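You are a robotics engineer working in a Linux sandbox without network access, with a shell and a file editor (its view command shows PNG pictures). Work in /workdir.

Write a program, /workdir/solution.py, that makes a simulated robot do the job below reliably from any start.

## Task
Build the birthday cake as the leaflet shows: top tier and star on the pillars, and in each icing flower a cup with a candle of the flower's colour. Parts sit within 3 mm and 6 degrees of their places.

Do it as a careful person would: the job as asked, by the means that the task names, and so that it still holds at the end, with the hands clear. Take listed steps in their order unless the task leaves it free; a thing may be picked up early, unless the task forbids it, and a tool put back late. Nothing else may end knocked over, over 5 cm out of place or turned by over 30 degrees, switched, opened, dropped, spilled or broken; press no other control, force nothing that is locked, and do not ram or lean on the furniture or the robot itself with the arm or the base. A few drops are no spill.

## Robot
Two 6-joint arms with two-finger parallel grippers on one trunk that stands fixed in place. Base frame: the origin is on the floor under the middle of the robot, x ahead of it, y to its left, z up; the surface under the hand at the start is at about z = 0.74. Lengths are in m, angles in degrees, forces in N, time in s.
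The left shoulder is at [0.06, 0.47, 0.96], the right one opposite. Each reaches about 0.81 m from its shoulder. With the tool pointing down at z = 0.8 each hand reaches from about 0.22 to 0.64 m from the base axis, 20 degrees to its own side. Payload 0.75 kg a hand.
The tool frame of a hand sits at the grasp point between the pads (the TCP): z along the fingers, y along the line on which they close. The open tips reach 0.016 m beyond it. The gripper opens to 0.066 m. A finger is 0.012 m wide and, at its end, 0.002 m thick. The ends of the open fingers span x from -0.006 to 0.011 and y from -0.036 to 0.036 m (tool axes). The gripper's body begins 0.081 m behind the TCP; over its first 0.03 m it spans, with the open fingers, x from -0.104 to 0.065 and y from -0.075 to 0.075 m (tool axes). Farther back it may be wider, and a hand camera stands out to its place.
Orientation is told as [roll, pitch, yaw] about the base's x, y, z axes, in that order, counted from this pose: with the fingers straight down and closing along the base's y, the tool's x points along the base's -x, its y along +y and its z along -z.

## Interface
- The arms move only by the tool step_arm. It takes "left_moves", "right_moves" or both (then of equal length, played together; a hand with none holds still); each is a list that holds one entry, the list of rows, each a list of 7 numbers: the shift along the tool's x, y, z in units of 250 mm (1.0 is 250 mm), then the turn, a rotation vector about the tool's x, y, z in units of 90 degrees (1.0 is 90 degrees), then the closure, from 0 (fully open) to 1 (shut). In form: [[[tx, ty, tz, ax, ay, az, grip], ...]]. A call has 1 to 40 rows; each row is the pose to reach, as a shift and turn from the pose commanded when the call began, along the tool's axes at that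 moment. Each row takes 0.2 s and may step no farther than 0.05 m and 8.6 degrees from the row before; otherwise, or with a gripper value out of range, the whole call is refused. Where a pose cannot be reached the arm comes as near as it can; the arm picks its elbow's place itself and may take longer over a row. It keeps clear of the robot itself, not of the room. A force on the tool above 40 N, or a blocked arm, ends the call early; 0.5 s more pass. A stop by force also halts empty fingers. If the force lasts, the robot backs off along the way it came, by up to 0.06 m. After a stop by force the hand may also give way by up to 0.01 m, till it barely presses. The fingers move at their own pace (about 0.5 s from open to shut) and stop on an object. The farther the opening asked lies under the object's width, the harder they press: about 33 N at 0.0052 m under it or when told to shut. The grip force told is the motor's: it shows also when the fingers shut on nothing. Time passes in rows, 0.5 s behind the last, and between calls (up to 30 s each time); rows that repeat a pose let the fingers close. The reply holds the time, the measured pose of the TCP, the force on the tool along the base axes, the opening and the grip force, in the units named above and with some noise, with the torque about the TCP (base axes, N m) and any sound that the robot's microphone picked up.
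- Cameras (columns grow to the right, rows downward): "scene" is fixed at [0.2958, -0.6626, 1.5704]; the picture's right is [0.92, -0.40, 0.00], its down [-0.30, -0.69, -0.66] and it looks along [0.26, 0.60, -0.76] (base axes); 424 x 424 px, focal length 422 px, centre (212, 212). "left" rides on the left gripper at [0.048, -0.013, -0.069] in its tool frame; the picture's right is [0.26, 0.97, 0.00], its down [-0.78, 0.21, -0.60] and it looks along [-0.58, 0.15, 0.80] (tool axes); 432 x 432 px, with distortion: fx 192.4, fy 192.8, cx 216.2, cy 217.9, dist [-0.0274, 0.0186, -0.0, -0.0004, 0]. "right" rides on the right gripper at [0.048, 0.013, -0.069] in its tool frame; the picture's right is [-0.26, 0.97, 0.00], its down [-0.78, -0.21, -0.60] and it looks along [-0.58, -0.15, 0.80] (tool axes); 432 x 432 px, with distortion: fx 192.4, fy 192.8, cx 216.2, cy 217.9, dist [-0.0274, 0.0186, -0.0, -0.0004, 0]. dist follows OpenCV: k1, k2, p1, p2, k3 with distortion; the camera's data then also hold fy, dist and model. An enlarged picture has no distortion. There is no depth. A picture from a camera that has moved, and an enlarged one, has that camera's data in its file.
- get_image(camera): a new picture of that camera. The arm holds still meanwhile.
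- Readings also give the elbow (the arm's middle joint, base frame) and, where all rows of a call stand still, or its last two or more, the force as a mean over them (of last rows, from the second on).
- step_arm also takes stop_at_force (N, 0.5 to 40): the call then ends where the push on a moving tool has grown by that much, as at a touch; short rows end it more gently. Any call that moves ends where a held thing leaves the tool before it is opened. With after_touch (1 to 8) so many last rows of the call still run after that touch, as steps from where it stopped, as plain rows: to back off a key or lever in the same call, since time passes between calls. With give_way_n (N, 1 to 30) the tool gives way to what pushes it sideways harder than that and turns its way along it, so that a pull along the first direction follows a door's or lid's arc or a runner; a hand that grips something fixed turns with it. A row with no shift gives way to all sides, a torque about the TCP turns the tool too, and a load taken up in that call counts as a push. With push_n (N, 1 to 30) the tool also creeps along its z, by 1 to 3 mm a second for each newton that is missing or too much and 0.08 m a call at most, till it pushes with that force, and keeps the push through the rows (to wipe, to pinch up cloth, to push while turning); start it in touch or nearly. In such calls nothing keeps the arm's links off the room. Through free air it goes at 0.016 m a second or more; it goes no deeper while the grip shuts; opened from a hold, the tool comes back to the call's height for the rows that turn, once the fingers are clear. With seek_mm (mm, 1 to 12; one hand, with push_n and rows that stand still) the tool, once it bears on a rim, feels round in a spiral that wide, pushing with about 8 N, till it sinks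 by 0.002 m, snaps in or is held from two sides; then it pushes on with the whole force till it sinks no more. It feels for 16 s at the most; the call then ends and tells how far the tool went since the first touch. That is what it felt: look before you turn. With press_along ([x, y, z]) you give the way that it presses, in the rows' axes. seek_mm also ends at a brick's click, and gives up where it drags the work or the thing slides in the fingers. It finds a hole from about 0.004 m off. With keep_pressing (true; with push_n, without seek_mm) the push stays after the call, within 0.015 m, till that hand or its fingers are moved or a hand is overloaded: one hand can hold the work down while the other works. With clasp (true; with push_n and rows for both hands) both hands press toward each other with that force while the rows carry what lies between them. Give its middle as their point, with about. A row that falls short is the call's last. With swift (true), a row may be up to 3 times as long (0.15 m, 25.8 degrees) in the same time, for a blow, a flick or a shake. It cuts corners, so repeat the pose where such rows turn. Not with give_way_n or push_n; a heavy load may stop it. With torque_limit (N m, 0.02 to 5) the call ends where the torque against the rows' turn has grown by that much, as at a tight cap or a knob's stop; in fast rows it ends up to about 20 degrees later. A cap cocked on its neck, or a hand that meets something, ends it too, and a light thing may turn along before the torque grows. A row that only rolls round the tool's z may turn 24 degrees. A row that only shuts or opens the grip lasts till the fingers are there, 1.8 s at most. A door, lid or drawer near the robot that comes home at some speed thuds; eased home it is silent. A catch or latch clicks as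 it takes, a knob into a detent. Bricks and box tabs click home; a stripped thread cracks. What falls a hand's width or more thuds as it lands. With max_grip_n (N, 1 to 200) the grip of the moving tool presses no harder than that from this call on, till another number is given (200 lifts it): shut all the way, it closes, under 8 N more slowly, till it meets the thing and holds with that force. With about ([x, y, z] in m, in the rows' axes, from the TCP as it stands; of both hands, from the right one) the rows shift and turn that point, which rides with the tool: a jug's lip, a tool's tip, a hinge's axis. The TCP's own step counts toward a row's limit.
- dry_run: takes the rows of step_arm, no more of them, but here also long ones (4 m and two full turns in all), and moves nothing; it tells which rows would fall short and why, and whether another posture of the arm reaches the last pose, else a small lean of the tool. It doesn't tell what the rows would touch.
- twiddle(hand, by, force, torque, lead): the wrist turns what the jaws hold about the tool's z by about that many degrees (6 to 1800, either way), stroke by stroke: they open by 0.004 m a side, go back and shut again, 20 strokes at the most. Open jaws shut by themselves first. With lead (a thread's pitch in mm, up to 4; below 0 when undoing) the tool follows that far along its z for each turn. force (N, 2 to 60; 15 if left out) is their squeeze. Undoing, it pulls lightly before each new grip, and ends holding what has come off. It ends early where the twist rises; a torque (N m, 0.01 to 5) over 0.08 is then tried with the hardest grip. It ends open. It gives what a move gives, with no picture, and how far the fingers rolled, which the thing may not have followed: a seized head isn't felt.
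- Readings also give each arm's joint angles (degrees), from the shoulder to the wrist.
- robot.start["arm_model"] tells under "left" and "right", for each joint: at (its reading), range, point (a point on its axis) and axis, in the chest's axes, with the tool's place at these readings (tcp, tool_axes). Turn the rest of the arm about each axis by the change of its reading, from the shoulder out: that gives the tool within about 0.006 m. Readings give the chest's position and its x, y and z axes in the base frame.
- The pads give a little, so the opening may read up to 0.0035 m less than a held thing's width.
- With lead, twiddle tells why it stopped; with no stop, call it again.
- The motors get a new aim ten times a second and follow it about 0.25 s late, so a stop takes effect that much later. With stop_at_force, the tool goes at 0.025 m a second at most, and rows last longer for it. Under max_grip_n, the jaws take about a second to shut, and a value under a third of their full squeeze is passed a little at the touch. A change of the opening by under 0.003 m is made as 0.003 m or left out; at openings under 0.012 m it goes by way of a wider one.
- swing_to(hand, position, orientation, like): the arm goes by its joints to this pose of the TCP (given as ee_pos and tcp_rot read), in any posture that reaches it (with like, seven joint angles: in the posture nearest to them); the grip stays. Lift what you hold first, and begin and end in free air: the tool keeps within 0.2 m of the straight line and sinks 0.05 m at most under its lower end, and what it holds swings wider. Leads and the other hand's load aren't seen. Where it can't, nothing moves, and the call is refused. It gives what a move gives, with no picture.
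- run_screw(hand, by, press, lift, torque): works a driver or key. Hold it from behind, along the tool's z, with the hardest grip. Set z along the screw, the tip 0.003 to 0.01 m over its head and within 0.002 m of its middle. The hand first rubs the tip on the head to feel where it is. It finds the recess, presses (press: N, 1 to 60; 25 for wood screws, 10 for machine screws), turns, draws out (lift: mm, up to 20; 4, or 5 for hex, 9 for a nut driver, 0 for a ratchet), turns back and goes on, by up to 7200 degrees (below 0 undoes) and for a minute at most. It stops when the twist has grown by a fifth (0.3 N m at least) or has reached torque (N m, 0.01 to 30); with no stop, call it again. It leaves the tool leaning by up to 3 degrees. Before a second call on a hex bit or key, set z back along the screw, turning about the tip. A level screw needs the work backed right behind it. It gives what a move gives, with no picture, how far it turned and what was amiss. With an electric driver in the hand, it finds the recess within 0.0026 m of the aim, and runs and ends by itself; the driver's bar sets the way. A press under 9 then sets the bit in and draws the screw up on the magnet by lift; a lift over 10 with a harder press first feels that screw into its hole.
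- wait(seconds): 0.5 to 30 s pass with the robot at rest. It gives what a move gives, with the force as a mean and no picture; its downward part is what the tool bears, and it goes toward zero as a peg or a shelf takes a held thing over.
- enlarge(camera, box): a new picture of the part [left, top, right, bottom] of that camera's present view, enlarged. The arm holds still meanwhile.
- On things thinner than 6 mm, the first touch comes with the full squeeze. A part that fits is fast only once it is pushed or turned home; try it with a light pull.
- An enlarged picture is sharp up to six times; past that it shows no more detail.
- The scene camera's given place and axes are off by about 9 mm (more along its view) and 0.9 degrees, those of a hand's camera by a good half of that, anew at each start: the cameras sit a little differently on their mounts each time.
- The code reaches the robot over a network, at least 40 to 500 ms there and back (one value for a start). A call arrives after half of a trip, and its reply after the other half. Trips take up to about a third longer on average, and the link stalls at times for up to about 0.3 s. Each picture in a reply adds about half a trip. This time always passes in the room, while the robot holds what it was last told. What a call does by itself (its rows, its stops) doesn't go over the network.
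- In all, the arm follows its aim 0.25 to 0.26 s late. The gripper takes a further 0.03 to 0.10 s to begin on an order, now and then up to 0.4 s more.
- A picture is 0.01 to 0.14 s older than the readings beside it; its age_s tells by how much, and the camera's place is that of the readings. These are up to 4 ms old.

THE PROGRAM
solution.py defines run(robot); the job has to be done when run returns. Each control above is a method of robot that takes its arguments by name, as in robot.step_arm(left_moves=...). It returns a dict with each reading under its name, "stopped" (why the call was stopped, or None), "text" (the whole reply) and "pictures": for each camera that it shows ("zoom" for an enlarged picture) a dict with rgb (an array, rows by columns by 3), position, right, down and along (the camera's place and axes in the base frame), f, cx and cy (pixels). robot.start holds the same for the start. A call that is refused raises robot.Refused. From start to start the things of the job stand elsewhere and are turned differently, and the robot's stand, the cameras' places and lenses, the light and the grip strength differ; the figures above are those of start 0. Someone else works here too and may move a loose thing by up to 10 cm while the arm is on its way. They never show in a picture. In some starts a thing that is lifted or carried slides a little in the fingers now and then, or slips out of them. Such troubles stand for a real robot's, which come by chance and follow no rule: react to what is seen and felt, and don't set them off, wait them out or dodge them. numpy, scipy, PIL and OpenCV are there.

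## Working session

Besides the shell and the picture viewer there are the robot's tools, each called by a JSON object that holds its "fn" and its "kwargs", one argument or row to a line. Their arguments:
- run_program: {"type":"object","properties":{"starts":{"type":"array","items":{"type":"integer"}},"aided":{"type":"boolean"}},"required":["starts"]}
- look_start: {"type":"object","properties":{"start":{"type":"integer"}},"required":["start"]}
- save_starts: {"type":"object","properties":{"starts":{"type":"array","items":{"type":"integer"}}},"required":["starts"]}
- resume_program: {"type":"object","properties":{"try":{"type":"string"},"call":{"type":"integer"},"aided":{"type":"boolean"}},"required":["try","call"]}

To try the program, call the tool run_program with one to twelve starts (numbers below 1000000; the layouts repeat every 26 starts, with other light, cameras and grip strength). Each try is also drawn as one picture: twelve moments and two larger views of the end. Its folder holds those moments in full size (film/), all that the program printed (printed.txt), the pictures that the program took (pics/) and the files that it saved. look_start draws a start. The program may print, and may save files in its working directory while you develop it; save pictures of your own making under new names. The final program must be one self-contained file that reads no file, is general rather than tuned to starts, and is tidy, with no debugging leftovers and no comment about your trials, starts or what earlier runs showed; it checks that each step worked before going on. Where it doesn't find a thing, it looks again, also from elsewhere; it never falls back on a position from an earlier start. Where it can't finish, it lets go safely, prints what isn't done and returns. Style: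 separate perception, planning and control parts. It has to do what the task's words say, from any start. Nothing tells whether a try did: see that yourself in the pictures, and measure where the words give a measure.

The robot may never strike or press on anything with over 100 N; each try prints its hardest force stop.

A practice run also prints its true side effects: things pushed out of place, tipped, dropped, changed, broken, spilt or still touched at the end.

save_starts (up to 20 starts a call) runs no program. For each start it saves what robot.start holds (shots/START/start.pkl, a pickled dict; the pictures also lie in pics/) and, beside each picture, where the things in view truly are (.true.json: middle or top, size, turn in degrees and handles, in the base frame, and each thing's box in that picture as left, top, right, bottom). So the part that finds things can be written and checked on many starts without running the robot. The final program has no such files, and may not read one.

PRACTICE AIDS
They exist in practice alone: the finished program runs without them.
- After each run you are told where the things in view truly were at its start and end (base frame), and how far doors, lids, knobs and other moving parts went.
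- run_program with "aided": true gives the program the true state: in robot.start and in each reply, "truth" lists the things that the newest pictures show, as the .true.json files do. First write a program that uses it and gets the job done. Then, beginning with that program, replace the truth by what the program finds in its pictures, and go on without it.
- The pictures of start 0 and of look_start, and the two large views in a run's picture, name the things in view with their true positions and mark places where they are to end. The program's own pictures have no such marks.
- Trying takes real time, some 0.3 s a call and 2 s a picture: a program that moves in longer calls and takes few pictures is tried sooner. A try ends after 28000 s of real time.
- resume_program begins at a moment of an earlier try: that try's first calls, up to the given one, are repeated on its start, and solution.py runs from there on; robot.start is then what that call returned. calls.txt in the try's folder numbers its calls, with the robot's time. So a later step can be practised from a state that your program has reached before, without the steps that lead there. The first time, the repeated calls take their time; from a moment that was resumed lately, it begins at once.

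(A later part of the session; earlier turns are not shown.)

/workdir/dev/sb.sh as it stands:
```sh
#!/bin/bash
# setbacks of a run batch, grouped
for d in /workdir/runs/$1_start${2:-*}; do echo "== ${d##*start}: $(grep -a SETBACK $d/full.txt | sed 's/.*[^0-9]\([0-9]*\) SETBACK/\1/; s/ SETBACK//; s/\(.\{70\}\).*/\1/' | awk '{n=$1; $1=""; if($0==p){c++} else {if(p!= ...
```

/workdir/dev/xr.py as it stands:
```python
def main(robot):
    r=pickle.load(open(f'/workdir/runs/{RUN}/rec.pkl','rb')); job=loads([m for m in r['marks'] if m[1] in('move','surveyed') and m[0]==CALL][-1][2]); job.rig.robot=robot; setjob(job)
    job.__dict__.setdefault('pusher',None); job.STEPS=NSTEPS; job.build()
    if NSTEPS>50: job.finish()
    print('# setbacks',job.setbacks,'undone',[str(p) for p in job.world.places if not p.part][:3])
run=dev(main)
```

```bash
cd /workdir; cat src/d_*.py
```

```text
# ======================================================================================
# Perception: finding things by their colours, and calibrating the arms on the cake
# ======================================================================================

def ramp(value, low, high):
    return np.clip((value - low) / (high - low), 0, 1)


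def likeness(view, colour):
    """How much each pixel looks like a colour, from 0 to 1. A speck also stands out around it."""
    red, green, blue = np.moveaxis(np.log(view.smooth + 6), -1, 0)
    red, blue, lit = red - green, blue - green, ramp(view.smooth.max(2), 30, 55)

    def standing_out(value):
        size = int(np.clip(0.035 * view.focal / (view.eye[2] - TABLE_Z), 9, 99)) | 1
        return cv2.morphologyEx(value, cv2.MORPH_TOPHAT, np.ones((size, size), np.uint8))

    from_white = np.hypot(red - 0.02, (blue + 0.12) * 0.7)
    looks = {
        "mint": lambda: ramp(-red, 0.0, 0.07) * ramp(blue, -0.5, -0.35) * ramp(-blue, -0.15, -0.05),
        "pink": lambda: ramp(red, 0.25, 0.4) * ramp(blue, -0.25, -0.12),
        "blue": lambda: ramp(blue, 0.05, 0.2) * ramp(-red, 0.05, 0.15),
        "yellow": lambda: ramp(-blue, 0.35, 0.6) * ramp(-red, -0.35, -0.25),
        "white": lambda: ramp(-from_white, -0.15, -0.07),
        "board": lambda: ramp(red + blue, -0.08, 0.06) * ramp(red, -0.05, 0.05),
        "wood": lambda: ramp(-blue, 0.2, 0.32) * ramp(red, 0.05, 0.14),
        "white speck": lambda: ramp(-from_white, -0.2, -0.1) * ramp(standing_out(-from_white), 0.04, 0.12),
        "pink speck": lambda: ramp(standing_out(red), 0.06, 0.22) * ramp(red + 1.5 * blue, 0.1, 0.3),
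        "blue speck": lambda: ramp(standing_out(blue - red), 0.08, 0.28) * ramp(blue, -0.08, 0.06),
        "yellow speck": lambda: ramp(standing_out(-blue), 0.12, 0.35) * ramp(-red, -0.5, -0.38),
        "gold speck": lambda: ramp(standing_out(-blue), 0.15, 0.4) * ramp(-blue, 0.55, 0.8),
    }
    return (lit * looks[colour]()).astype(np.float32)


class Mosaic:
    """Colours that several views agree on, in level layers over a part of the table."""

    def __init__(self, views, low, high, cell=2 * MM, ignored=()):
        self.views, self.low, self.cell = views, np.asarray(low, float)[:2], cell
        self.size = tuple(int(n) for n in (np.asarray(high)[:2] - self.low) / cell + 1)
        self.x, self.y = np.meshgrid(*(a + cell * np.arange(n) for a, n in zip(self.low, self.size)))
        self.clear = [np.float32(~view.covered_by(
            [t for t in view.occluders if t.name == "finger"] + list(ignored))) for view in views]
        self.likeness, self.layers = {}, {}

    def points(self, z):
        return np.dstack([self.x, self.y, np.full_like(self.x, z)])

    def layer(self, colour, z):
        level = int(round(z / self.cell))
        if colour not in self.likeness:
            self.likeness[colour] = [np.dstack([likeness(view, colour) * clear, clear])
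                                     for view, clear in zip(self.views, self.clear)]
        if (colour, level) not in self.layers:
            total = np.zeros(self.x.shape + (2,), np.float32)
            for view, image in zip(self.views, self.likeness[colour]):
                plane = np.array([X * self.cell, Y * self.cell, np.r_[self.low, level * self.cell] - view.eye])
                to_pixels = view.lens @ view.pose[:3, :3].T @ plane.T
                depth = np.float32((to_pixels[2, 0] * (self.x - self.low[0]) + to_pixels[2, 1]
                                    * (self.y - self.low[1])) / self.cell + to_pixels[2, 2])
                weight = (depth > 0.03) * (0.3 / np.maximum(depth, 0.25)) ** 2
                total += weight[..., None] * cv2.warpPerspective(
                    image, to_pixels, self.size, flags=cv2.INTER_LINEAR | cv2.WARP_INVERSE_MAP)
            self.layers[colour, level] = total[..., 0] / (total[..., 1] + 0.15)
        return self.layers[colour, level]

    def votes(self, spots, pose):
        """For a pose over each cell, the weighted sum of what its spots find.

        A spot is a colour, points in the pose's frame, and a weight for their mean.
        """
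        votes = np.zeros(self.x.shape, np.float32)
        for colour, points, weight in spots:
            for point in apply(pose, points):
                (x, y), (wide, high) = np.rint(point[:2] / self.cell).astype(int), self.size
                if abs(x) < wide and abs(y) < high:
                    source = self.layer(colour, point[2])[max(y, 0):high + min(y, 0), max(x, 0):wide + min(x, 0)]
                    votes[max(-y, 0):high - max(y, 0), max(-x, 0):wide - max(x, 0)] += source * (weight / len(points))
        return cv2.blur(votes, (3, 3))

    def footprint(self, things):
        """Mask of the cells under things."""
        mask = np.zeros(self.x.shape, np.uint8)
        for thing in things:
            cells = (apply(thing.pose, thing.shape.corners)[:, :2] - self.low) / self.cell
            cv2.fillConvexPoly(mask, cv2.convexHull(cells.astype(np.int32)), 1)
        return mask > 0

    def above_halo(self, votes, radius):
        """How far votes stand above those on a ring round them."""
        ring = np.rint(circle(radius / self.cell)[:-1:6, :2]).astype(int)
        pad = np.abs(ring).max()
        wide, (rows, columns) = np.pad(votes, pad, mode="edge"), votes.shape
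        return votes - sum(wide[y:y + rows, x:x + columns] for x, y in ring + pad) * (1.3 / len(ring))

    def peaks(self, poses, votes, count=1, apart=0.0):
        """The best placings of the poses by their votes, as (vote, pose), a distance apart."""
        best, which = np.full(self.x.shape, -1.0), np.zeros(self.x.shape, int)
        for index, own in enumerate(votes):
            which[own > best] = index
            best = np.maximum(best, own)
        found = []
        for _ in range(count):
            at = np.unravel_index(best.argmax(), best.shape)
            found.append((best[at], shift([self.x[at], self.y[at], 0]) @ poses[which[at]]))
            best[np.hypot(self.x - self.x[at], self.y - self.y[at]) <= apart] = -1
        return found

    def matches(self, spots, poses, count=1, apart=0.0):
        return self.peaks(poses, (self.votes(spots, pose) for pose in poses), count, apart)


def cake_by_colour(views, around, spread):
    """The level pose near a point at which the flowers best match the colours, with its vote."""
    mosaic = Mosaic(views, around[:2] - spread - 0.08, around[:2] + spread + 0.08, 3 * MM)
    petals = circle(9 * MM)[:-1:12]
    spots = [(colour, flower + petals, 0.11) for colour, flower in zip(FLOWER_COLOURS, FLOWERS)]
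    spots.append(("mint", apply(turn(Z, 30 * DEG), FLOWERS), 0.34))
    return mosaic.matches(spots, planar(0, 0, CAKE_TOP, np.arange(0, 180, 6) * DEG))[0]


def frame_of(half_x, half_y, z=0.0):
    """Points round a rectangle."""
    corners = np.array([[1, 1], [-1, 1], [-1, -1], [1, -1], [1, 1]]) * [half_x, half_y]
    return sampled(np.c_[corners, [z] * 5], 0.04)[0]


def settle_on_edges(thing, views, scenery, tolerances):
    """Fits a thing that stands level; returns the share of its edges that was met."""
    guess = Guess(thing, (20, 20, 0.5), (0.1, 0.1, 5))
    for tolerance in tolerances:
        refine([guess], views, scenery, tolerance)
    return guess.score


def find_fixtures(views, cake):
    """The two boards and the leaflet, as far as they show."""
    mosaic = Mosaic(views, (0.1, -0.8), (1.15, 0.8), 5 * MM, [cake])
    spots = [("board", frame_of(0.102, 0.132), 0.7), ("board", frame_of(0.05, 0.07), 0.3),
             ("board", frame_of(0.122, 0.152), -0.5)]
    found = [(vote, Thing("board", BOARD, pose)) for vote, pose in
             mosaic.matches(spots, planar(0, 0, BOARD_TOP, np.arange(0, 180, 3) * DEG), 2, 0.22)]

    def on_card(across, heights):
        y, z = combinations(across, heights)
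        return np.c_[-0.0965 * (1 - z / 0.265), y, z]

    heights = (0.01, 0.05, 0.1, 0.16)
    spots = [("white", on_card(np.linspace(-0.2, 0.2, 7), heights), 1.0),
             ("white", on_card((-0.222, 0.222), heights), -0.4),
             ("white", on_card(np.linspace(-0.2, 0.2, 7), [0.0]) - 0.012 * X, -0.4)]
    found += [(vote, Thing("leaflet", LEAFLET, pose)) for vote, pose in
              mosaic.matches(spots, planar(0, 0, TABLE_Z, np.arange(-60, 61, 3) * DEG))]
    things = [thing for vote, thing in found if vote > 0.3]
    return [thing for thing in things if settle_on_edges(thing, views, things + [cake], (8 * MM, 3 * MM)) > 0.25]


def candidates(views, world, name, colour, low, high, fallen=False):
    """Points at which the colours suggest a part that is not yet known, the likeliest first.

    Only a part that may have fallen is sought on the cake too, and in every stance.
    """
    kind, (look, shown) = KINDS[name], KINDS[name].look
    known = [t for t in world.things() if t.name not in ("board", "stand") + ("cake",) * fallen]
    mosaic = Mosaic(views, low, high, ignored=known)
    on_board, at_cake = mosaic.footprint(world.named("board")), mosaic.footprint([world.cake])
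    stances = list(kind.stances) if fallen or name in ("cup", "plate", "tier") else []
    ways = [(BOARD_TOP, stance, on_board) for stance in stances + [kind.in_hole] if stance is not None]
    ways += [(TABLE_Z, stance, ~on_board) for stance in stances]
    ways += [(CAKE_TOP, stance, at_cake) for stance in stances * fallen]
    poses, allowed = [], []
    for z, stance, where in ways:
        long = abs(stance[2, 2]) < 0.5 and np.ptp(shown[:, 2]) > 0.02
        centred = shift(-apply(stance, kind.middle) * [1, 1, 0]) @ stance
        for yaw in np.arange(0, 180, 15 if long else 180) * DEG:
            poses.append(planar(0, 0, z, yaw) @ centred)
            allowed.append(where)
    across = np.ptp(kind.shape.corners[:, 0])
    votes = (mosaic.above_halo(mosaic.votes([(look.format(colour), shown, 1.0)], pose), across + 8 * MM) * where
             for pose, where in zip(poses, allowed))
    return [(vote, apply(pose, kind.middle))
            for vote, pose in mosaic.peaks(poses, votes, 12, max(across, 0.016)) if vote > 0.04]


def colour_of(candle, views):
    """The colour of a candle's stripes."""
    points = apply(candle.pose, on_axis(*range(20, 55)))
    shares = [sum(view.lookup(likeness(view, f"{colour} speck"), view.project(points[None])).mean()
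                  for view in views) for colour in FLOWER_COLOURS[:3]]
    LOG('  colours', np.array(shares) * 10)
    return FLOWER_COLOURS[np.argmax(shares)]


def offset_grid(spread, step, axes=(X, Y)):
    ruler = np.arange(-spread, spread + step / 2, step)
    return np.stack(combinations(*[ruler] * len(axes)), -1) @ np.array(axes)


def resting_poses(world, kind, point):
    """The ways in which a part may rest with its middle over a point."""
    near = point + offset_grid(0.01, 0.01)
    on_board = clearance(world.named("board"), near * [1, 1, 0] + (BOARD_TOP - 0.005) * Z) < 0
    on_cake = length((near - world.cake.pose[:3, 3])[:, :2]) < 0.085
    surfaces = ([(BOARD_TOP, stance) for stance in [*kind.stances, kind.in_hole] if on_board.any()]
                + [(CAKE_TOP, stance) for stance in kind.stances if on_cake.any()]
                + [(TABLE_Z, stance) for stance in kind.stances if not (on_board | on_cake).all()])
    poses = []
    for z, stance in surfaces:
        if stance is not None:
            period = 360 if abs(stance[2, 2]) < 0.5 else 360 / kind.symmetry if kind.symmetry else 1
            middle = apply(stance, kind.middle) * [1, 1, 0]
            poses += list(planar(*point[:2], z, np.arange(0, period, 15) * DEG) @ shift(-middle) @ stance)
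    return np.array(poses)


def best_fit(guesses, views, scenery, head_start=0.0):
    """Refines rival guesses of one thing and returns the best; the first may have a head start."""
    for guess in guesses:
        refine([guess], views, scenery)
    return max(guesses, key=lambda guess: guess.score + head_start * (guess is guesses[0]))


def fit_part(name, poses, views, scenery, spread):
    """The best fit of a resting part that starts from any of the poses, shifted within a spread."""
    step = max(1.0 * MM, spread / 12)
    starts = best_matches(KINDS[name].shape, poses, offset_grid(spread, step), views, scenery, step, 4)
    return best_fit([Guess(Part(name, pose), (4, 4, 1.5), (2, 2, 15)) for pose in starts], views, scenery)


def fit_again(part, views, scenery):
    """The fit of a resting part at the pose that it had or, if that is poor, a clear one nearby."""
    guess = best_fit([Guess(Part(part.name, part.pose), (2, 2, 1.5), (1.5, 1.5, 4))], views, scenery)
    if guess.score < 0.8:
        turned = [nudged(part.pose, np.r_[0, 0, 0, angle * Z], part.centre) for angle in np.arange(-24, 25, 6) * DEG]
        nearby = fit_part(part.name, np.array(turned), views, scenery, 10 * MM)
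        if nearby.score > max(0.75, guess.score + 0.05):
            return nearby
    return guess


def fit_held(part, tool, views, scenery):
    """The best fit of a held part, which may have slid and swung between the pads."""
    pads, axes = apply(tool, PADS), tool[:3, :3]
    swung = [nudged(part.pose, np.r_[0, 0, 0, angle * axes[:, 1]], pads) for angle in np.arange(-42, 43, 6) * DEG]
    slides = offset_grid(12 * MM, 1.2 * MM, (axes[:, 0], axes[:, 2]))
    starts = [part.pose] + best_matches(part.shape, np.array(swung), slides, views, scenery, 1.2 * MM, 2)
    guesses = [Guess(Part(part.name, pose), (2, 0.7, 2), (1.5, 4, 1.5), axes, pads) for pose in starts]
    return best_fit(guesses, views, scenery, 0.04)


def fit_offered(part, tool, own, other):
    """The best fit of a held part in the views of both arms, which disagree a little on where things are.

    It returns the fit as the holding arm has it, and the shift to where the other arm has the part.
    """
    pads, axes = apply(tool, PADS), tool[:3, :3]
    lengthwise = abs(part.pose[:3, 2] @ axes[:, 1]) > 0.7
    spins = (offset_grid(24 * DEG, 8 * DEG, axes.T[::2]) if lengthwise else offset_grid(42 * DEG, 6 * DEG, axes.T[1:2]))
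    swung = np.array([nudged(part.pose, np.r_[0, 0, 0, spin], pads) for spin in spins])
    slides = offset_grid(9 * MM, 1.5 * MM, axes.T[::2])
    misses = offset_grid(4.5 * MM, 1.5 * MM, other.pose[:3, :2].T)
    own_votes, own_shown = overlays(part.shape, swung, slides, own, [], 1 * MM)
    votes, shown = overlays(part.shape, swung, (slides[:, None] + misses).reshape(-1, 3), other, [], 1 * MM)
    shares = (own_votes[..., None] + votes.reshape(len(spins), len(slides), -1)) / (own_shown + shown + 5)[..., None]
    shares *= 1 - 10 * length(slides)[:, None] - 20 * length(misses)
    fits, given = [], other.pose
    for index in np.argsort(-shares.max((1, 2)))[:5]:
        slide, miss = np.unravel_index(shares[index].argmax(), shares[index].shape)
        start = Part(part.name, shift(slides[slide]) @ swung[index])
        guess = Guess(start, (2, 1, 2), 5 if lengthwise else (2, 5, 2), axes, pads)
        other.pose = shift(-misses[miss]) @ given
        settled = refine([guess], [own, other], [], drift=(0.05 * DEG, 0.7 * DEG))[1]
        other.pose = given
        fits.append((guess, apply(given @ inverse(settled), start.centre) - start.centre))
    return max(fits, key=lambda fit: fit[0].score)


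def fit_seated(world, places, views):
    """Fits of the parts of some places, in views whose cameras are first set right by the cake itself."""
    scenery, cake = world.things(), world.cake
    for tolerance in (4 * MM, 2 * MM):
        marks = [Guess(Thing(thing.name, thing.shape, thing.pose), 0.05, 0.05)
                 for thing in [cake] + world.seated() if thing.name != "candle"]
        for view, pose in zip(views, refine(marks, views, scenery, tolerance, 1 * DEG)):
            view.pose = pose
    guesses = [Guess(Part(place.name, place.part.pose), 1, 4, pivot=place.part.pose[:3, 3]) for place in places]
    parts = [place.part for place in places]
    scenery = [thing for thing in scenery if thing not in parts] + [guess.thing for guess in guesses]
    for tolerance in (2 * MM, 1 * MM):
        refine(guesses + marks[:1], views, scenery, tolerance, 0.2 * DEG)
    return guesses


def facing_like(pose, earlier):
    """The cake looks the same after half a turn: the one of its two poses that is like an earlier one."""
    if earlier is not None and abs(wrap(yaw_of(pose) - yaw_of(earlier))) > np.pi / 2:
        return pose @ turn(Z, np.pi)
    return pose


def sight_cake(view, rough):
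    """The cake as one picture shows it, with no trust in the camera's pose; None if unclear."""
    poses = rough @ turn(Z, np.array([-3, 0, 3]) * DEG)
    guesses = []
    for pose in best_matches(CAKE, poses, offset_grid(8 * MM, 1.5 * MM), [view], [], 2 * MM, 2):
        guesses.append(Guess(Thing("cake", CAKE, pose), 20, 5, pivot=pose[:3, 3]))
        for tolerance in (4 * MM, 1.5 * MM):
            refine(guesses[-1:], [view], [], tolerance, drift=1e-6)
    best = max(guesses, key=lambda guess: guess.score)
    return best if best.score > 0.7 and best.seen > 130 else None


class Calibration:
    """Finds the errors of both arms from what their cameras see of the cake."""

    FLOOR = np.diag(np.repeat([0.1 * MM, 0.03 * DEG], 3) ** 2)

    def __init__(self, arms):
        self.arms, self.sightings, self.cakes = arms, [], []

    def add(self, arm, view, guess, moved):
        """Takes in a sighting; one of a cake that has moved counts as one of another cake."""
        if moved:
            self.cakes.append([*guess.thing.pose[:2, 3], yaw_of(guess.thing.pose)])
        doubt = np.linalg.inv(guess.information + guess.stiffness) + self.FLOOR
        self.sightings.append((arm, view.told, inverse(view.pose) @ guess.thing.pose,
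                               np.linalg.cholesky(np.linalg.inv(doubt)).T, len(self.cakes) - 1))

    def solve(self):
        """Sets the arms' errors, and returns the cake's latest pose."""
        groups = []
        for arm in self.arms:
            own = [s[1:] for s in self.sightings if s[0] is arm]
            if own:
                told, seen, weights, which = map(np.array, zip(*own))
                groups.append((arm.kinematics, arm.joints_at(told), seen, weights, which))

        def misfits(values):
            for arm, errors in zip(self.arms, values[:36].reshape(2, 18)):
                arm.kinematics.errors = errors * Kinematics.SPREAD
            x, y, yaw = values[36:].reshape(-1, 3).T
            cakes, out = planar(x, y, CAKE_TOP, yaw), [values[:36]]
            for kinematics, q, seen, weights, which in groups:
                off = difference(kinematics.tool(q) @ kinematics.eye() @ seen, cakes[which])
                off = (weights @ off[..., None])[..., 0]
                out.append((off / (1 + (off ** 2).mean(1, keepdims=True) / 9) ** 0.25).ravel())
            return np.concatenate(out)

        start = np.concatenate([arm.kinematics.errors / Kinematics.SPREAD for arm in self.arms] + self.cakes)
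        values = least_squares(misfits, start, x_scale="jac", max_nfev=25).x
        misfits(values)
        self.cakes = list(values[36:].reshape(-1, 3))
        return planar(*self.cakes[-1][:2], CAKE_TOP, self.cakes[-1][2])
```

```bash
cd /workdir; dev/sb.sh 040; cat dev/lg.sh; cat dev/res.sh; cat dev/x8.py; cat dev/shim.py
```

```text
== 105: 272 the pillar did not go in;702 the cake could not be pushed x4
== 52: 580 the cup did not go in;913 the cake is no longer where it was;1198 no move was found that has room;1213 a candle is no longer where it was x3
== 56: 417 a cup sticks in its hole x4;531 a cup could not be taken;826 the cake could not be pushed;1095 a candle is no longer where it was x2;1411 the left camera cannot be brought to look there x38
== 58: 994 the pink candle did not go in
== 60: 727 the cake could not be pushed x4;1110 the pink candle did not go in;1413 the yellow candle does not sit right;1440 a candle is no longer where it was
== 62: 
== 72: 1009 the cake could not be pushed x3
== 74: 671 a cup is no longer where it was
== 76: 187 the arm was stopped: stopped in row 2 (left hand): the force on th
== 85: 685 the cake could not be pushed x5
== 87: 617 a cup is no longer where it was x2;835 the cake could not be pushed x3;1345 a candle is no longer where it was x2;1841 the cake is no longer where it was;2123 a candle is not seen in its place
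== 96: 402 no move was found that has room x2;1172 the cake is no longer where it was;1264 the yellow candle did not go in;1324 a plate is not seen in its place;2008 the blue candle does not sit right;2039 a candle is no longer where it was;2141 the blue candle did not go in;2226 a candle is not seen in its place x3;2638 a candle could not be taken
#!/bin/bash
# lg.sh RUN START FIRST LAST [d]  : log lines between two calls; with d also the feed steps
python3 - "$@" <<'P'
import sys,re
run,start,a,b=sys.argv[1],sys.argv[2],int(sys.argv[3]),int(sys.argv[4])
for l in open(f'/workdir/runs/{int(run):03d}_start{start}/full.txt'):
    if l.startswith(('Setback','   !')): continue
    s=re.sub(r'(d: [^;]*; [0-9.e-]* |c: [^;]*; )','',l) if len(sys.argv)<6 else l
    m=re.search(r'(\d+) [a-zA-Z]',re.sub(r'^(@\d+ |[a-z]: [^;]*; ([0-9.e-]* (?=\d+ |[a-z]:))?|f: \[[^]]*\] )*','',l))
    if m and a<=int(m[1])<=b: print(re.sub(r'-0\.0\b','0',s).replace('0.0 ','0 ').replace('0.0;','0;')[:420].rstrip())
P
#!/bin/bash
cd /workdir/dev; (echo "RUN,CALL,NSTEPS='$1',$2,$3"; cat xr.py) > x0.py; ./build.sh x0.py
def main(robot):
    job=Job(robot); setjob(job); job.build(); job.finish()
    print('# setbacks',job.setbacks,'undone',[str(p) for p in job.world.places if not p.part])
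run=dev(main)


# ---- dev shim
import pickle,time,traceback,io,sys
np.set_printoptions(precision=3,suppress=True,linewidth=200)
class Rec:
    def __init__(s,robot): s.r=robot; s.start=robot.start; s.Refused=robot.Refused; s.log=[]; s.n=0; s.truth=list(robot.start.get('truth',[])); s.t=0; s.real=0; s.marks=[]
    def __getattr__(s,name):
        def f(**k):
            t=time.time()
            try: r=getattr(s.r,name)(**k)
            except s.Refused as e: s.log.append(dict(name=name,args=k,refused=str(e))); raise
            s.real+=time.time()-t; s.t=r.get('t',s.t)
            if r.get('pictures'): s.n+=1
            if r.get('truth'): s.truth=r['truth']
            small={**r,'pictures':{c:{**p,'rgb':s.n} for c,p in r.get('pictures',{}).items()}}
            if r.get('stopped') or 'sound' in r.get('text','') or 'hear' in r.get('text',''): print('   !',len(s.log)+1,name,r.get('stopped'),[l for l in r['text'].split('\n') if 'left_' not in l and 'right_' not in l and 'chest' not in l][1:])
            s.log.append(dict(name=name,args=k,reply=small,dt=time.time()-t)); return r
        return f
_NAMED={id(v):k for k,v in list(globals().items()) if isinstance(v,Shape)}; _NAMED.update({id(v):'KINDS:'+k for k,v in KINDS.items()})
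class _P(pickle.Pickler):
    def persistent_id(s,o):
        if id(o) in _NAMED: return _NAMED[id(o)]
        if isinstance(o,np.ndarray) and o.shape==(432,432,3): return 'BLANK'
        if isinstance(o,type) and globals().get(o.__name__) is o: return o.__name__
        if type(o).__name__ in('Rec','Replay'): return 'REC'
class _U(pickle.Unpickler):
    def persistent_load(s,k): return np.zeros((432,432,3),np.uint8) if k=='BLANK' else KINDS[k[6:]] if k.startswith('KINDS:') else globals().get(k,STAND)
Place.given_up=False; Part.snags=0; Job.pusher=None
def dumps(o): b=io.BytesIO(); _P(b).dump(o); return b.getvalue()
def loads(b): return _U(io.BytesIO(b)).load()
REC=None
def mark(tag,o=None): REC.marks.append((len(REC.log),tag,dumps(o)))
def dev(main):
    def run(robot):
        global REC
        REC=Rec(robot); t=time.time(); c=time.process_time(); out=sys.stdout; sys.stdout=buf=io.StringIO()
        try: main(REC)
        except Exception: print(traceback.format_exc()[-1500:])
        sys.stdout=out; open('full.txt','w').write(buf.getvalue()); print(''.join(l for l in buf.getvalue().splitlines(True) if l.startswith(('#','   !','Traceback')) or 'Error' in l)[-200:])
        print(f'calls {len(REC.log)} pics {REC.n} sim {REC.t:.0f} real {time.time()-t:.0f} in calls {REC.real:.0f}')
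        pickle.dump(dict(start={**robot.start,'pictures':{c:{**p,'rgb':0} for c,p in robot.start.get('pictures',{}).items()}},log=REC.log,marks=REC.marks),open('rec.pkl','wb'))
    return run
def resumed(robot,d,tag,index=0):
    r=pickle.load(open(f'/workdir/runs/{d}/rec.pkl','rb')); job=loads([m for m in r['marks'] if m[1]==tag][index][2]); job.rig.robot=robot
    setjob(job); return job,r
def alltruth(r):
    out=[]
    for l in [r['start']]+[l.get('reply',{}) for l in r['log']]:
        for t in l.get('truth',[]) or []:
            if not any(o['name']==t['name'] and np.linalg.norm(np.subtract(o['centre'],t['centre']))<.004 for o in out): out.append(t)
    return out
def truthframe(job,T):
    c=[t for t in T if 'iced' in t['name']][0]; P=job.world.cake.pose; yaw=yaw_of(P)+wrap(c['yaw']*DEG-yaw_of(P),np.pi)
    return P@inverse(planar(*c['centre'][:2],CAKE_TOP,yaw))
def slim(v):
    import copy
    w=copy.copy(v); w.rgb=w.smooth=None; return w
def LOG(tag,*a,extra=()):
    if REC is None: return
    out=[]
    for x in a:
        if isinstance(x,View): mark('view',(tag,slim(x),[Thing(t.name,t.shape,t.pose) for t in JOB.world.things()+list(extra)+[r.load for r in JOB.rig.arms if r.load]]))
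        elif isinstance(x,Guess): out.append(f'[{x.score:.2f}/{x.seen:.0f}]')
        elif isinstance(x,np.ndarray) and x.shape==(6,) and not tag.startswith('down'): out.append(' '.join(f'{v:.1f}' for v in x[:3]/MM)+' / '+' '.join(f'{v:.1f}' for v in x[3:]/DEG)+';')
        elif isinstance(x,np.ndarray): out.append(' '.join(f'{v:.1f}' for v in x.ravel())+';')
        elif isinstance(x,float): out.append(f'{x:.4g}' if abs(x)<.1 else f'{x:.2f}')
        else: out.append(str(x))
    if tag.startswith('  '): print(tag.strip()[0]+':',*out,end=' ')
    elif out: print(len(REC.log),tag,*out)
def setjob(j):
    global JOB; JOB=j
_picture=Rig.picture
def _pic(self,*a,**k):
    v=_picture(self,*a,**k); v.n=REC.n; return v
Rig.picture=_pic
def CHECKPOINT(tag):
    if REC is not None: mark(tag,JOB); print(f'@{len(REC.log)}',end=' ')
```

```bash
cd /workdir; dev/lg.sh 040 56 395 440 d; echo; dev/lg.sh 040 56 520 535 d
```

```text
397 measure [0.89/353] 0.3 0.2 0 / 0 0 0.1; [0.94/231] 0.1 -0.2 0.1 / 0.1 0.1 0;
397 sits 0.3 0.4 -0.1; 0.06315 0
@397 397 TRANSFER right cup 470.8 95.3 759.6; cup 589.9 -275.9 821.5; 0.26 0
404 confirm [0.94/107] 1.4 -1.0 0.7 / 0.2 0.2 1.2;
d: 0.1 -0.4 9.1; 0 d: -0.4 -0.7 3.0; 0 d: -0.5 0.4 0.5; 0 410 gripped cup -0.2 0.5 0.3 / 0.2 -0.2 0.1; 0.0137
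417 SETBACK a cup sticks in its hole
@417 417 TRANSFER right cup 473.4 95.1 759.7; cup 589.9 -275.9 821.5; 0.29 0
423 confirm [0.93/107] -2.0 -2.2 -0.2 / -0.1 0.1 26.3;
d: 0.6 0.1 10.9; 0 d: -0.4 -0.2 3.3; 0 d: 0.1 0.1 1.2; 0 d: 0.4 0 0.8; 0.70 d: 0.5 -0.2 1.0; 1.74 d: 0.2 -0.2 0.1; 1.56 433 gripped cup 0.3 -0.2 0 / 0.1 -0.1 -0.1; 0.0144
439 SETBACK a cup sticks in its hole
@439 439 TRANSFER right cup 471.5 92.9 759.5; cup 589.9 -275.9 821.5; 0.29 0

522 confirm [0.82/128] -7.7 1.8 -0.5 / -1.8 1.4 -1.3;
d: 0.1 -0.1 8.9; 0 d: 0.6 -0.8 3.6; 0 d: 0.4 -0.4 1.0; 0 d: -1.3 1.2 -1.9; 0 529 gripped cup -1.1 1.0 -2.0 / 0 0.4 -0.1; 0.0099
531 SETBACK a cup could not be taken
```

```bash
cd /workdir; cat src/a_*.py; cat dev/t56.py; cat dev/t58.py | head -40
```

```text
"""Builds the birthday cake of the leaflet with two arms and their hand cameras.

Sections: geometry, models of the things, perception, planning, control, the job.
Lengths are in metres and angles in radians; a pose is a 4 x 4 matrix.
"""
import contextlib
import functools
import itertools

import cv2
import numpy as np
from scipy.optimize import least_squares
from scipy.spatial.transform import Rotation

MM = 1e-3
DEG = np.pi / 180
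X, Y, Z = np.eye(3)
HANDS = ("left", "right")


class Trouble(Exception):
    """A step did not work; the caller may try it another way."""


# ======================================================================================
# Geometry
# ======================================================================================

def make_pose(rotation=np.eye(3), position=(0.0, 0.0, 0.0)):
    rotation, position = np.asarray(rotation), np.asarray(position)
    pose = np.zeros(np.broadcast_shapes(rotation.shape[:-2], position.shape[:-1]) + (4, 4))
    pose[..., :3, :3], pose[..., :3, 3], pose[..., 3, 3] = rotation, position, 1.0
    return pose


def shift(offset):
    return make_pose(position=offset)


def turn(axis, angle):
    """The pose turned by an angle (or by each of many) about a unit axis."""
    angle = np.asarray(angle, float)[..., None, None]
    cross = np.cross(np.eye(3), axis)
    return make_pose(np.eye(3) + np.sin(angle) * cross + (1 - np.cos(angle)) * (cross @ cross))


def twist(six):
    """The pose given by a shift and a rotation vector."""
    return make_pose(Rotation.from_rotvec(six[..., 3:]).as_matrix(), six[..., :3])


def inverse(pose):
    back = np.swapaxes(pose[..., :3, :3], -1, -2)
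    return make_pose(back, -(back @ pose[..., :3, 3:])[..., 0])


def apply(pose, points):
    """Points of a pose's frame in the outer frame; many poses give one set each."""
    points = np.asarray(points, float)
    if points.ndim == 1:
        return pose[..., :3, :3] @ points + pose[..., :3, 3]
    return points @ np.swapaxes(pose[..., :3, :3], -1, -2) + pose[..., None, :3, 3]


def difference(pose, base):
    """Shift and rotation vector, in the outer axes, that lead from base to pose."""
    spin = pose[..., :3, :3] @ np.swapaxes(base[..., :3, :3], -1, -2)
    return np.concatenate([pose[..., :3, 3] - base[..., :3, 3],
                           Rotation.from_matrix(spin).as_rotvec()], -1)


def nudged(pose, six, pivot=None):
    """The pose shifted, and turned about a pivot (its origin if none), in the outer axes."""
    pivot = pose[:3, 3] if pivot is None else pivot
    return shift(pivot) @ twist(np.asarray(six, float)) @ shift(-pivot) @ pose


def planar(x, y, z, yaw):
    return shift(np.stack(np.broadcast_arrays(x, y, z), -1)) @ turn(Z, yaw)


def yaw_of(pose):
    return np.arctan2(pose[..., 1, 0], pose[..., 0, 0])


def bearing(vector):
    return np.arctan2(vector[..., 1], vector[..., 0])


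def wrap(angle, period=2 * np.pi):
    return (angle + period / 2) % period - period / 2


def length(vector):
    return np.linalg.norm(vector, axis=-1)


def unit(vector):
    return vector / np.maximum(length(vector), 1e-12)[..., None]


def lean_of(pose):
    """Angle between a pose's z axis and the vertical."""
    return np.arccos(np.clip(pose[..., 2, 2], -1, 1))


def first_answer(answers):
    """The first of the answers that is not empty, or None."""
    return next(filter(None, answers), None)


def combinations(*ranges):
    """Every combination of the given values, as one flat array for each."""
    return [a.ravel() for a in np.meshgrid(*ranges, indexing="ij")]


TOOL_DOWN = make_pose(np.diag([-1.0, 1.0, -1.0]))


def tool_attitude(heading, tilt, spin=0.0):
    """The tool pointing down, tilted towards a heading, then spun about its own axis."""
    return turn(Z, heading) @ turn(Y, -np.asarray(tilt)) @ TOOL_DOWN @ turn(Z, spin)


class Kinematics:
    """One arm: its nominal chain, and the errors by which the true arm differs from it."""

    UPPER_ARM = np.array([0.05955, 0.0, 0.3])
    FOREARM, WRIST_TO_TCP = 0.3, 0.1998
    LOW = np.array([-170, -95, 20, -150, 12, -170]) * DEG
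    HIGH = np.array([170, 69, 170, 150, 122, 170]) * DEG
    # Expected size of the errors: joint offsets, pose of the arm's base, pose of the camera.
    SPREAD = np.r_[[2 * DEG] * 6, [3 * MM] * 3, [0.4 * DEG] * 3, [3.5 * MM] * 3, [0.5 * DEG] * 3]

    def __init__(self, hand):
        side = 1 if hand == "left" else -1
        self.signs = np.array([-side, 1, 1, -side, 1, -side])
        self.shoulder = np.array([0.06, 0.47 * side, 0.96])
        axes = [[0.2555 * side, -0.7756, -0.5773], [0.9668, 0.2048 * side, 0.1527 * side],
                [0.0, -0.5971, 0.8021]]
        self.mount = make_pose(Rotation.from_matrix(axes).as_matrix(),
                               [0.0478, -0.0127 * side, -0.0694])
        self.errors = np.zeros(18)

    def links(self, q):
        """Nominal elbow point, wrist point and tool pose at joint readings q."""
        q = np.moveaxis(np.asarray(q), -1, 0)
        elbow = shift(self.shoulder) @ turn(Z, q[0]) @ turn(Y, q[1]) @ shift(self.UPPER_ARM)
        wrist = elbow @ turn(Y, q[2]) @ shift(self.FOREARM * Z)
        tool = wrist @ turn(Z, q[3]) @ turn(Y, q[4]) @ turn(Z, q[5]) @ shift(self.WRIST_TO_TCP * Z)
        return elbow[..., :3, 3], wrist[..., :3, 3], tool

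    def nominal(self, q):
        return self.links(q)[2]

    def nominal_joints(self, tool):
        """Joint readings for nominal tool poses; NaN beyond the arm's length."""
        wrist = apply(tool, -self.WRIST_TO_TCP * Z) - self.shoulder
        upper, offset = length(self.UPPER_ARM), np.arctan2(self.UPPER_ARM[0], self.UPPER_ARM[2])
        cosine = (length(wrist) ** 2 - upper ** 2 - self.FOREARM ** 2) / (2 * upper * self.FOREARM)
        bend = np.arccos(np.where(np.abs(cosine) <= 1, cosine, np.nan))
        pitch = (np.arctan2(length(wrist[..., :2]), wrist[..., 2])
                 - np.arctan2(self.FOREARM * np.sin(bend), upper + self.FOREARM * np.cos(bend)))
        rest = turn(Y, -pitch - bend) @ turn(Z, -bearing(wrist)) @ tool
        return np.stack([bearing(wrist), pitch - offset, bend + offset, bearing(rest[..., :3, 2]),
                         lean_of(rest), np.arctan2(rest[..., 2, 1], -rest[..., 2, 0])], -1)

    def base(self):
        return shift(self.shoulder) @ twist(self.errors[6:12]) @ shift(-self.shoulder)

    def tool(self, q):
        """True tool pose at joint readings q."""
        return self.base() @ self.nominal(q + self.errors[:6])

    def eye(self):
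        """True pose of the camera in the tool frame."""
        return self.mount @ twist(self.errors[12:])

    def joints(self, tool):
        """Joint readings that give true tool poses; NaN outside the working ranges."""
        q = self.nominal_joints(inverse(self.base()) @ tool) - self.errors[:6]
        return np.where(self.allows(q)[..., None], q, np.nan)

    def allows(self, q):
        housing_at_forearm = (q[..., 4] > 98 * DEG) & (np.abs(q[..., 5]) > 105 * DEG)
        return ((q >= self.LOW) & (q <= self.HIGH)).all(-1) & ~housing_at_forearm

    def friction(self, q):
        """Lower and upper edge of the band in which each joint rests beside its aim."""
        elbow, wrist, tool = self.links(q)
        outward, forearm = apply(turn(Z, q[..., 0]), X), unit(wrist - elbow)
        weight = ((7.4 * (elbow - self.shoulder) + 12.3 * (wrist - self.shoulder)) * outward).sum(-1)
        per_weight = np.multiply.outer(weight, [0, 1, 0, 0, 0, 0])
        roll = np.multiply.outer(np.cross(forearm, tool[..., :3, 2])[..., 2], [0, 0, 0, -0.4, 0, 0])
        middle = np.array([0, 0.17, 0.28, 0, 0.03, 0]) + 0.17 * per_weight + roll
        half = np.array([0.13, 0.25, 0.45, 0.17, 0.25, 0.2]) + 0.12 * per_weight
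        return np.stack([middle - half, middle + half]) * DEG

    def read(self, angles, tool):
        """Joints from a reading: the told angles, sharpened by the told pose of the tool."""
        q = np.radians(np.array(angles)[[0, 1, 3, 4, 5, 6]]) * self.signs
        around = self.nominal(q + np.vstack([np.zeros(6), np.eye(6) * 1e-5]))
        scale = np.repeat([1 / 0.08e-3, 1 / 0.6e-3], 3)
        system = np.vstack([(difference(around[1:], around[0]) / 1e-5 * scale).T, np.eye(6) / 0.6e-3])
        wanted = np.r_[difference(tool, around[0]) * scale, np.zeros(6)]
        return q + np.linalg.lstsq(system, wanted, rcond=None)[0]
from lib import *
# t56.py run start first last hand name
run,start,a,b,h,name=sys.argv[1:7]
r=rec(rdir(int(run),start))
for i in range(int(a),int(b)+1):
    l=r['log'][i-1]; p=l.get('reply',{})
    if 'left_ee_pos' in p:
        C=[(np.round(t['centre'],4).tolist(),t['tilt'],t['yaw']) for t in p.get('truth',[]) or [] if name in t['name']]
        C=sorted(C,key=lambda c:length(np.subtract(c[0],p[h+'_ee_pos'])))[:1]
        M=l['args'].get(h+'_moves',[[[0]*7]])[0]
        print(i,l['name'][:4],len(M),p[h+'_ee_pos'],p[h+'_tcp_rot'],np.delete(p[h+'_joint angles'],2).tolist(),p[h+'_opening'],p[h+'_force'],*C,(p['stopped'] or '')[:60])
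    else: print(i,l['name'],l['args'].get('camera'))
from lib import *
def trace(r):
    """yields n, hand, q, aim, reply for calls with a known command"""
    K={h:Kinematics(h) for h in HANDS}; cmd={h:None for h in HANDS}
    for n,l in enumerate(r['log'],1):
        p=l.get('reply')
        if not p or 'left_ee_pos' not in p: continue
        moved=[]
        if l['name']=='swing_to':
            a=l['args']; cmd[a['hand']]=make_pose(Rotation.from_euler('xyz',a['orientation'],degrees=True).as_matrix(),a['position'])@TOOL_DOWN; moved=[a['hand']]
        for h in HANDS:
            if h+'_moves' in l['args'] and cmd[h] is not None:
                cmd[h]=cmd[h]@twist(np.array(l['args'][h+'_moves'][0][-1][:6])*np.repeat([.25,np.pi/2],3)); moved.append(h)
        for h in moved:
            if p['stopped']: cmd[h]=None; continue
            T=make_pose(Rotation.from_euler('xyz',p[h+'_tcp_rot'],degrees=True).as_matrix(),p[h+'_ee_pos'])@TOOL_DOWN
            yield n,h,K[h],K[h].read(p[h+'_joint angles'],T),K[h].nominal_joints(cmd[h]),p
if __name__=='__main__':
    A=[];B=[];Q=[]
    for s in ('46','49','50'):
        for n,h,K,q,aim,p in trace(rec(rdir(33,s))):
            if not np.isfinite(aim).all() or np.abs(q-aim).max()>.15: continue
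            ar=K.nominal(q+np.vstack([np.zeros(6),np.eye(6)*1e-5])); J=(difference(ar[1:],ar[0])/1e-5)
            A.append(q-aim); B.append(J@np.r_[p[h+'_force'],p[h+'_moment']]); Q.append(q)
    A,B=np.array(A),np.array(B)
    for j in range(6):
        c=np.polyfit(A[:,j]/DEG,B[:,j],1); print(j+1,'Nm/deg',c.round(2),'resid',np.std(B[:,j]-np.polyval(c,A[:,j]/DEG)).round(2),'range',np.percentile(B[:,j],[2,98]).round(2))
```

```bash
cd /workdir/dev; python3 t56.py 040 56 406 440 right cup; grep -o "u: [^;]*; [0-9.e-]*" ../runs/040_start56/full.txt | head -60 | tr '\n' '|'; grep -n "sticks" -B1 ../runs/040_start56/full.txt | cut -c1-400
```

```text
406 step 1 [0.4718, 0.0778, 0.8005] [0.4, 35.1, -109.1] [49.7, 60.7, 47.0, 18.2, 40.3, 148.3] 0.0255 [-15.2, -16.3, 4.4] ([0.378, 0.044, 0.747], 86, 135.0) 
407 step 3 [0.4723, 0.0775, 0.7884] [0.7, 35.9, -109.2] [49.7, 61.3, 48.5, 19.2, 37.5, 147.2] 0.0255 [3.1, 2.4, 4.2] ([0.378, 0.044, 0.747], 86, 135.0) 
408 step 1 [0.4718, 0.0772, 0.7824] [0.5, 35.6, -109.3] [49.7, 62.0, 48.2, 19.2, 37.4, 147.2] 0.0255 [-17.1, -20.0, 4.8] ([0.378, 0.044, 0.747], 86, 135.0) 
409 step 1 [0.4717, 0.0783, 0.7799] [0.5, 35.6, -109.3] [49.7, 62.6, 47.6, 19.2, 37.5, 147.2] 0.0255 [-16.8, -20.0, 5.0] ([0.378, 0.044, 0.747], 86, 135.0) 
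410 step 2 [0.4719, 0.0784, 0.7798] [0.7, 35.5, -109.0] [49.7, 62.7, 47.3, 19.1, 37.6, 147.1] 0.0137 [-16.8, -19.0, 4.4] ([0.378, 0.044, 0.747], 86, 135.0) 
411 step 4 [0.4716, 0.0779, 0.7795] [0.3, 35.4, -109.6] [49.7, 62.6, 47.4, 19.1, 37.8, 147.6] 0.0137 [10.7, 12.8, -10.6] ([0.378, 0.044, 0.747], 86, 135.0) 
412 step 1 [0.4719, 0.0774, 0.7792] [0.6, 35.1, -109.3] [49.8, 62.6, 47.4, 18.6, 38.0, 147.8] 0.0137 [-0.4, 0.2, -9.2] ([0.378, 0.044, 0.747], 86, 135.0) 
413 step 1 [0.4718, 0.0763, 0.7794] [0.5, 35.1, -108.7] [49.6, 62.6, 47.4, 19.3, 38.3, 146.6] 0.0137 [13.6, 15.1, -12.0] ([0.378, 0.044, 0.747], 86, 135.0) 
414 step 1 [0.4718, 0.0763, 0.7793] [0.3, 35.1, -109.9] [49.7, 62.4, 47.8, 18.7, 37.7, 148.1] 0.0137 [21.6, 23.9, -10.5] ([0.378, 0.044, 0.747], 86, 135.0) 
415 step 4 [0.4735, 0.0791, 0.7791] [1.0, 35.7, -108.5] [49.7, 63.1, 46.7, 19.2, 37.8, 146.6] 0.0137 [-18.4, -21.9, 6.5] ([0.378, 0.044, 0.747], 86, 135.0) 
416 step 2 [0.4724, 0.0791, 0.7774] [1.1, 35.5, -108.2] [49.8, 63.2, 46.8, 19.0, 37.7, 146.6] 0.0243 [-8.5, -8.7, -0.4] ([0.378, 0.044, 0.747], 86, 135.0) 
417 step 6 [0.472, 0.0782, 0.8127] [1.1, 35.3, -108.3] [49.8, 59.4, 47.2, 17.5, 41.1, 148.5] 0.0243 [6.7, 5.8, -6.4] ([0.378, 0.044, 0.747], 86, 135.0) 
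418 step 2 [0.4726, 0.0784, 0.8144] [1.3, 35.4, -108.3] [49.8, 59.3, 47.1, 17.4, 41.1, 148.6] 0.0243 [0.6, 0.7, -6.3] ([0.378, 0.044, 0.747], 86, 135.0) 
419 swin 1 [0.4728, 0.0789, 0.815] [1.4, 35.5, -108.1] [49.8, 59.3, 47.0, 17.3, 41.0, 148.6] 0.0243 [9.5, 9.0, -1.4] ([0.378, 0.044, 0.747], 86, 135.0) 
420 step 40 [0.4673, 0.0807, 0.8275] [-11.7, 37.4, -168.3] [58.5, 57.4, 49.7, -26.9, 40.6, -121.7] 0.0243 [14.0, 22.7, -6.2] ([0.378, 0.044, 0.747], 86, 135.0) 
421 step 2 [0.4667, 0.0813, 0.8307] [0.9, 39.9, -148.8] [58.8, 57.0, 50.5, -29.0, 40.0, -135.1] 0.0243 [15.0, 25.3, -5.3] ([0.378, 0.044, 0.747], 86, 135.0) 
422 step 2 [0.4661, 0.0836, 0.8135] [0.8, 40.2, -148.8] [59.0, 58.8, 50.4, -30.4, 38.4, -133.3] 0.0243 [-4.8, -8.7, 4.3] ([0.378, 0.044, 0.747], 86, 135.0) 
423 enlarge right
424 step 40 [0.4684, 0.0765, 0.8077] [38.7, 10.4, -47.6] [52.8, 55.1, 58.9, 3.4, 26.2, 101.5] 0.0243 [6.0, 9.7, -5.0] ([0.378, 0.044, 0.747], 86, 135.0) 
425 step 9 [0.4689, 0.0761, 0.8077] [1.2, 40.1, -122.1] [52.5, 55.0, 59.2, 5.3, 25.7, 171.0] 0.0243 [7.9, 10.3, -5.5] ([0.378, 0.044, 0.747], 86, 135.0) 
426 step 3 [0.4687, 0.0772, 0.7988] [0.5, 40.4, -122.6] [52.5, 56.1, 59.0, 6.3, 24.7, 170.5] 0.0243 [-11.6, -14.3, 4.5] ([0.378, 0.044, 0.747], 86, 135.0) 
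427 step 2 [0.4696, 0.0772, 0.7883] [0.9, 39.8, -122.4] [52.5, 57.5, 58.1, 5.8, 24.7, 170.7] 0.0243 [-12.4, -15.8, 5.7] ([0.378, 0.044, 0.747], 86, 135.0) 
428 step 3 [0.4685, 0.0768, 0.7805] [1.0, 40.6, -122.4] [52.6, 57.9, 59.3, 6.0, 22.3, 170.6] 0.0243 [3.2, 2.9, 4.7] ([0.378, 0.044, 0.747], 86, 135.0) 
429 step 1 [0.469, 0.0771, 0.7785] [1.0, 40.4, -122.3] [52.5, 58.3, 58.7, 6.3, 22.7, 170.2] 0.0243 [-13.3, -17.7, 5.5] ([0.378, 0.044, 0.747], 86, 135.0) 
430 step 1 [0.4694, 0.077, 0.7781] [0.9, 40.3, -122.3] [52.5, 58.4, 58.6, 6.3, 22.8, 170.1] 0.0243 [-12.0, -15.8, 4.4] ([0.378, 0.044, 0.747], 86, 135.0) 
431 step 1 [0.4694, 0.0768, 0.7783] [0.9, 40.3, -122.4] [52.5, 58.4, 58.6, 6.2, 22.8, 170.3] 0.0243 [-9.7, -12.5, 5.7] ([0.378, 0.044, 0.747], 86, 135.0) 
432 step 1 [0.4691, 0.0768, 0.7774] [0.9, 40.3, -122.4] [52.5, 58.5, 58.6, 6.1, 22.8, 170.5] 0.0243 [-7.8, -12.1, 6.3] ([0.378, 0.044, 0.747], 86, 135.0) 
433 step 2 [0.4692, 0.0768, 0.7773] [0.9, 40.2, -122.5] [52.5, 58.5, 58.5, 6.0, 22.9, 170.6] 0.0144 [-12.2, -16.9, 3.9] ([0.378, 0.044, 0.747], 86, 135.0) 
434 step 5 [0.469, 0.0765, 0.7774] [0.7, 40.0, -122.8] [52.5, 58.5, 58.4, 5.8, 23.3, 171.0] 0.0144 [10.5, 12.2, -11.4] ([0.378, 0.044, 0.747], 86, 135.0) 
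435 step 1 [0.4687, 0.0758, 0.7774] [0.8, 39.9, -122.5] [52.5, 58.3, 58.7, 6.1, 23.1, 170.5] 0.0144 [15.0, 17.5, -11.8] ([0.378, 0.044, 0.747], 86, 135.0) 
436 step 2 [0.4686, 0.0757, 0.7774] [0.8, 39.9, -122.8] [52.5, 58.3, 58.7, 5.5, 23.2, 171.3] 0.0144 [4.9, 4.3, -12.7] ([0.378, 0.044, 0.747], 86, 135.0) 
437 step 4 [0.469, 0.077, 0.7773] [1.0, 40.3, -122.3] [52.5, 58.4, 58.7, 6.2, 22.6, 170.3] 0.0144 [-13.6, -16.6, 8.1] ([0.378, 0.044, 0.747], 86, 135.0) 
438 step 2 [0.4688, 0.077, 0.777] [1.1, 40.4, -122.1] [52.5, 58.4, 58.8, 6.4, 22.5, 170.0] 0.0243 [-4.9, -7.2, 0.3] ([0.378, 0.044, 0.747], 86, 135.0) 
439 step 5 [0.4685, 0.0764, 0.8105] [1.1, 40.1, -122.0] [52.5, 54.6, 59.2, 5.5, 26.1, 170.8] 0.0243 [14.2, 18.6, -7.3] ([0.378, 0.044, 0.747], 86, 135.0) 
440 step 2 [0.4683, 0.0761, 0.8109] [1.1, 40.0, -122.0] [52.5, 54.5, 59.3, 5.5, 26.2, 170.8] 0.0243 [12.4, 17.3, -8.4] ([0.378, 0.044, 0.747], 86, 135.0) 
u: 0.2 0.3 2.6; 0.28|u: 0.3 0.4 6.8; 0.49|u: 0.1 0.3 11.4; 0.34|u: -0.1 -0.3 16.3; 0.66|u: 0.5 -0.6 20.8; 0.72|u: 0.3 0.2 0.9; 1.46|u: 0.4 0.1 4.0; 0.84|u: 0.2 0.1 8.2; 0.80|u: -0.1 -0.2 12.7; 0.63|u: 0.3 0.3 17.3; 0.73|u: -0.4 -0.1 2.9; 0.72|u: -0.1 0.5 7.3; 0.18|u: -0.8 -0.0 12.3; 0.84|u: 0.6 0.0 17.7; 0.29|u: -1.0 -0.6 21.7; 0.14|u: 0.5 0.1 2.1; 0.34|u: 0.4 -0.2 5.0; 0.12|u: -0.6 -0.4 11.7; 0.25|u: 0.4 0.1 16.6; -0.01874|u: 0.4 0.6 21.1; -0.49|u: -0.3 -0.5 -0.2; 1.86|u: -0.2 -1.1 -0.5; 4.61|u: -0.1 -2.1 -0.4; 7.52|u: -0.1 -2.1 -0.5; 8.18|u: -0.2 -0.3 0.1; 2.06|u: -0.5 -1.0 0.1; 3.79|u: -0.6 -1.1 0.1; 9.07|u: -1.4 -1.0 0.2; 0.53|u: -0.7 -2.5 0.1; 2.67|u: -3.8 1.4 1.6; 6.05|u: -3.3 1.9 1.2; 8.52|u: -8.8 -8.5 2.7; 22.90|u: -0.4 -0.4 1.3; 0|u: -0.4 -0.3 3.1; 0.51|u: 0.2 -0.2 6.4; 0.13|u: -0.6 -0.9 8.6; 1.32|u: -0.7 -0.1 11.1; 3.52|u: -1.0 1.5 0.6; 0.96|u: -0.4 0.1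 3.1; 0.86|u: 1.6 -0.4 9.9; 0|u: 0.2 -0.6 14.7; -0.42|u: -1.4 0.5 18.2; 0.01087|u: -1.5 0.3 1.2; -0.11|u: -1.1 0.1 4.0; 0.29|u: 0.0 0.6 8.5; 0.14|u: 1.5 0.2 12.6; 1.76|u: 0.2 -0.6 18.1; -0.97|u: -1.7 0.6 0.5; 0|u: -0.7 -0.1 3.3; 2.04|u: 1.0 1.2 8.2; 0.91|u: 0.8 1.6 13.1; 0.15|u: 0.2 -0.9 18.6; 0.02932|u: -0.0 -0.8 2.8; 0|u: 0.1 -0.1 7.0; 0.01041|u: 0.6 0.7 10.2; 0.19|u: 0.0 -0.4 14.9; 0.29|u: -0.9 -0.0 19.9; 0.13|u: -1.7 0.7 -0.1; 1.77|u: -0.5 0.4 3.6; 0.51|u: -1.2 -0.4 8.3; -0.24|70-d: 0.1 -0.4 9.1; 0 d: -0.4 -0.7 3.0; 0 d: -0.5 0.4 0.5; 0 410 gripped cup -0.2 0.5 0.3 / 0.2 -0.2 0.1; 0.0137
71:u: -0.3 -0.5 -0.2; 1.86 u: -0.2 -1.1 -0.5; 4.61 u: -0.1 -2.1 -0.4; 7.52 u: -0.1 -2.1 -0.5; 8.18 Setback: a cup sticks in its hole.
72:417 SETBACK a cup sticks in its hole
--
75-d: 0.6 0.1 10.9; 0 d: -0.4 -0.2 3.3; 0 d: 0.1 0.1 1.2; 0 d: 0.4 -0.0 0.8; 0.70 d: 0.5 -0.2 1.0; 1.74 d: 0.2 -0.2 0.1; 1.56 433 gripped cup 0.3 -0.2 -0.0 / 0.1 -0.1 -0.1; 0.0144
76:u: -0.2 -0.3 0.1; 2.06 u: -0.5 -1.0 0.1; 3.79 u: -0.6 -1.1 0.1; 9.07 Setback: a cup sticks in its hole.
77:439 SETBACK a cup sticks in its hole
--
80-d: 0.4 0.8 8.1; 0 d: 0.4 0.2 4.1; 0 d: 0.0 -0.2 1.6; 0 d: -0.9 -1.3 -2.8; 0 450 gripped cup -1.3 -1.0 -2.8 / 0.6 -0.3 -0.1; 0.0141
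81:u: -1.4 -1.0 0.2; 0.53 u: -0.7 -2.5 0.1; 2.67 u: -3.8 1.4 1.6; 6.05 u: -3.3 1.9 1.2; 8.52 Setback: a cup sticks in its hole.
82:457 SETBACK a cup sticks in its hole
--
85-d: -0.4 -0.7 8.6; 0 d: -1.8 -1.6 3.2; 0 d: -2.2 -1.9 1.5; 0 d: -2.3 -1.9 1.3; 1.26 d: -2.3 -1.9 1.1; 2.28 d: -0.6 -2.0 -0.8; 0.97 471 gripped cup -1.0 -2.0 -1.6 / 0.3 -0.7 -0.8; 0.0129
86:u: -8.8 -8.5 2.7; 22.90 Setback: a cup sticks in its hole.
87:475 SETBACK a cup sticks in its hole
```

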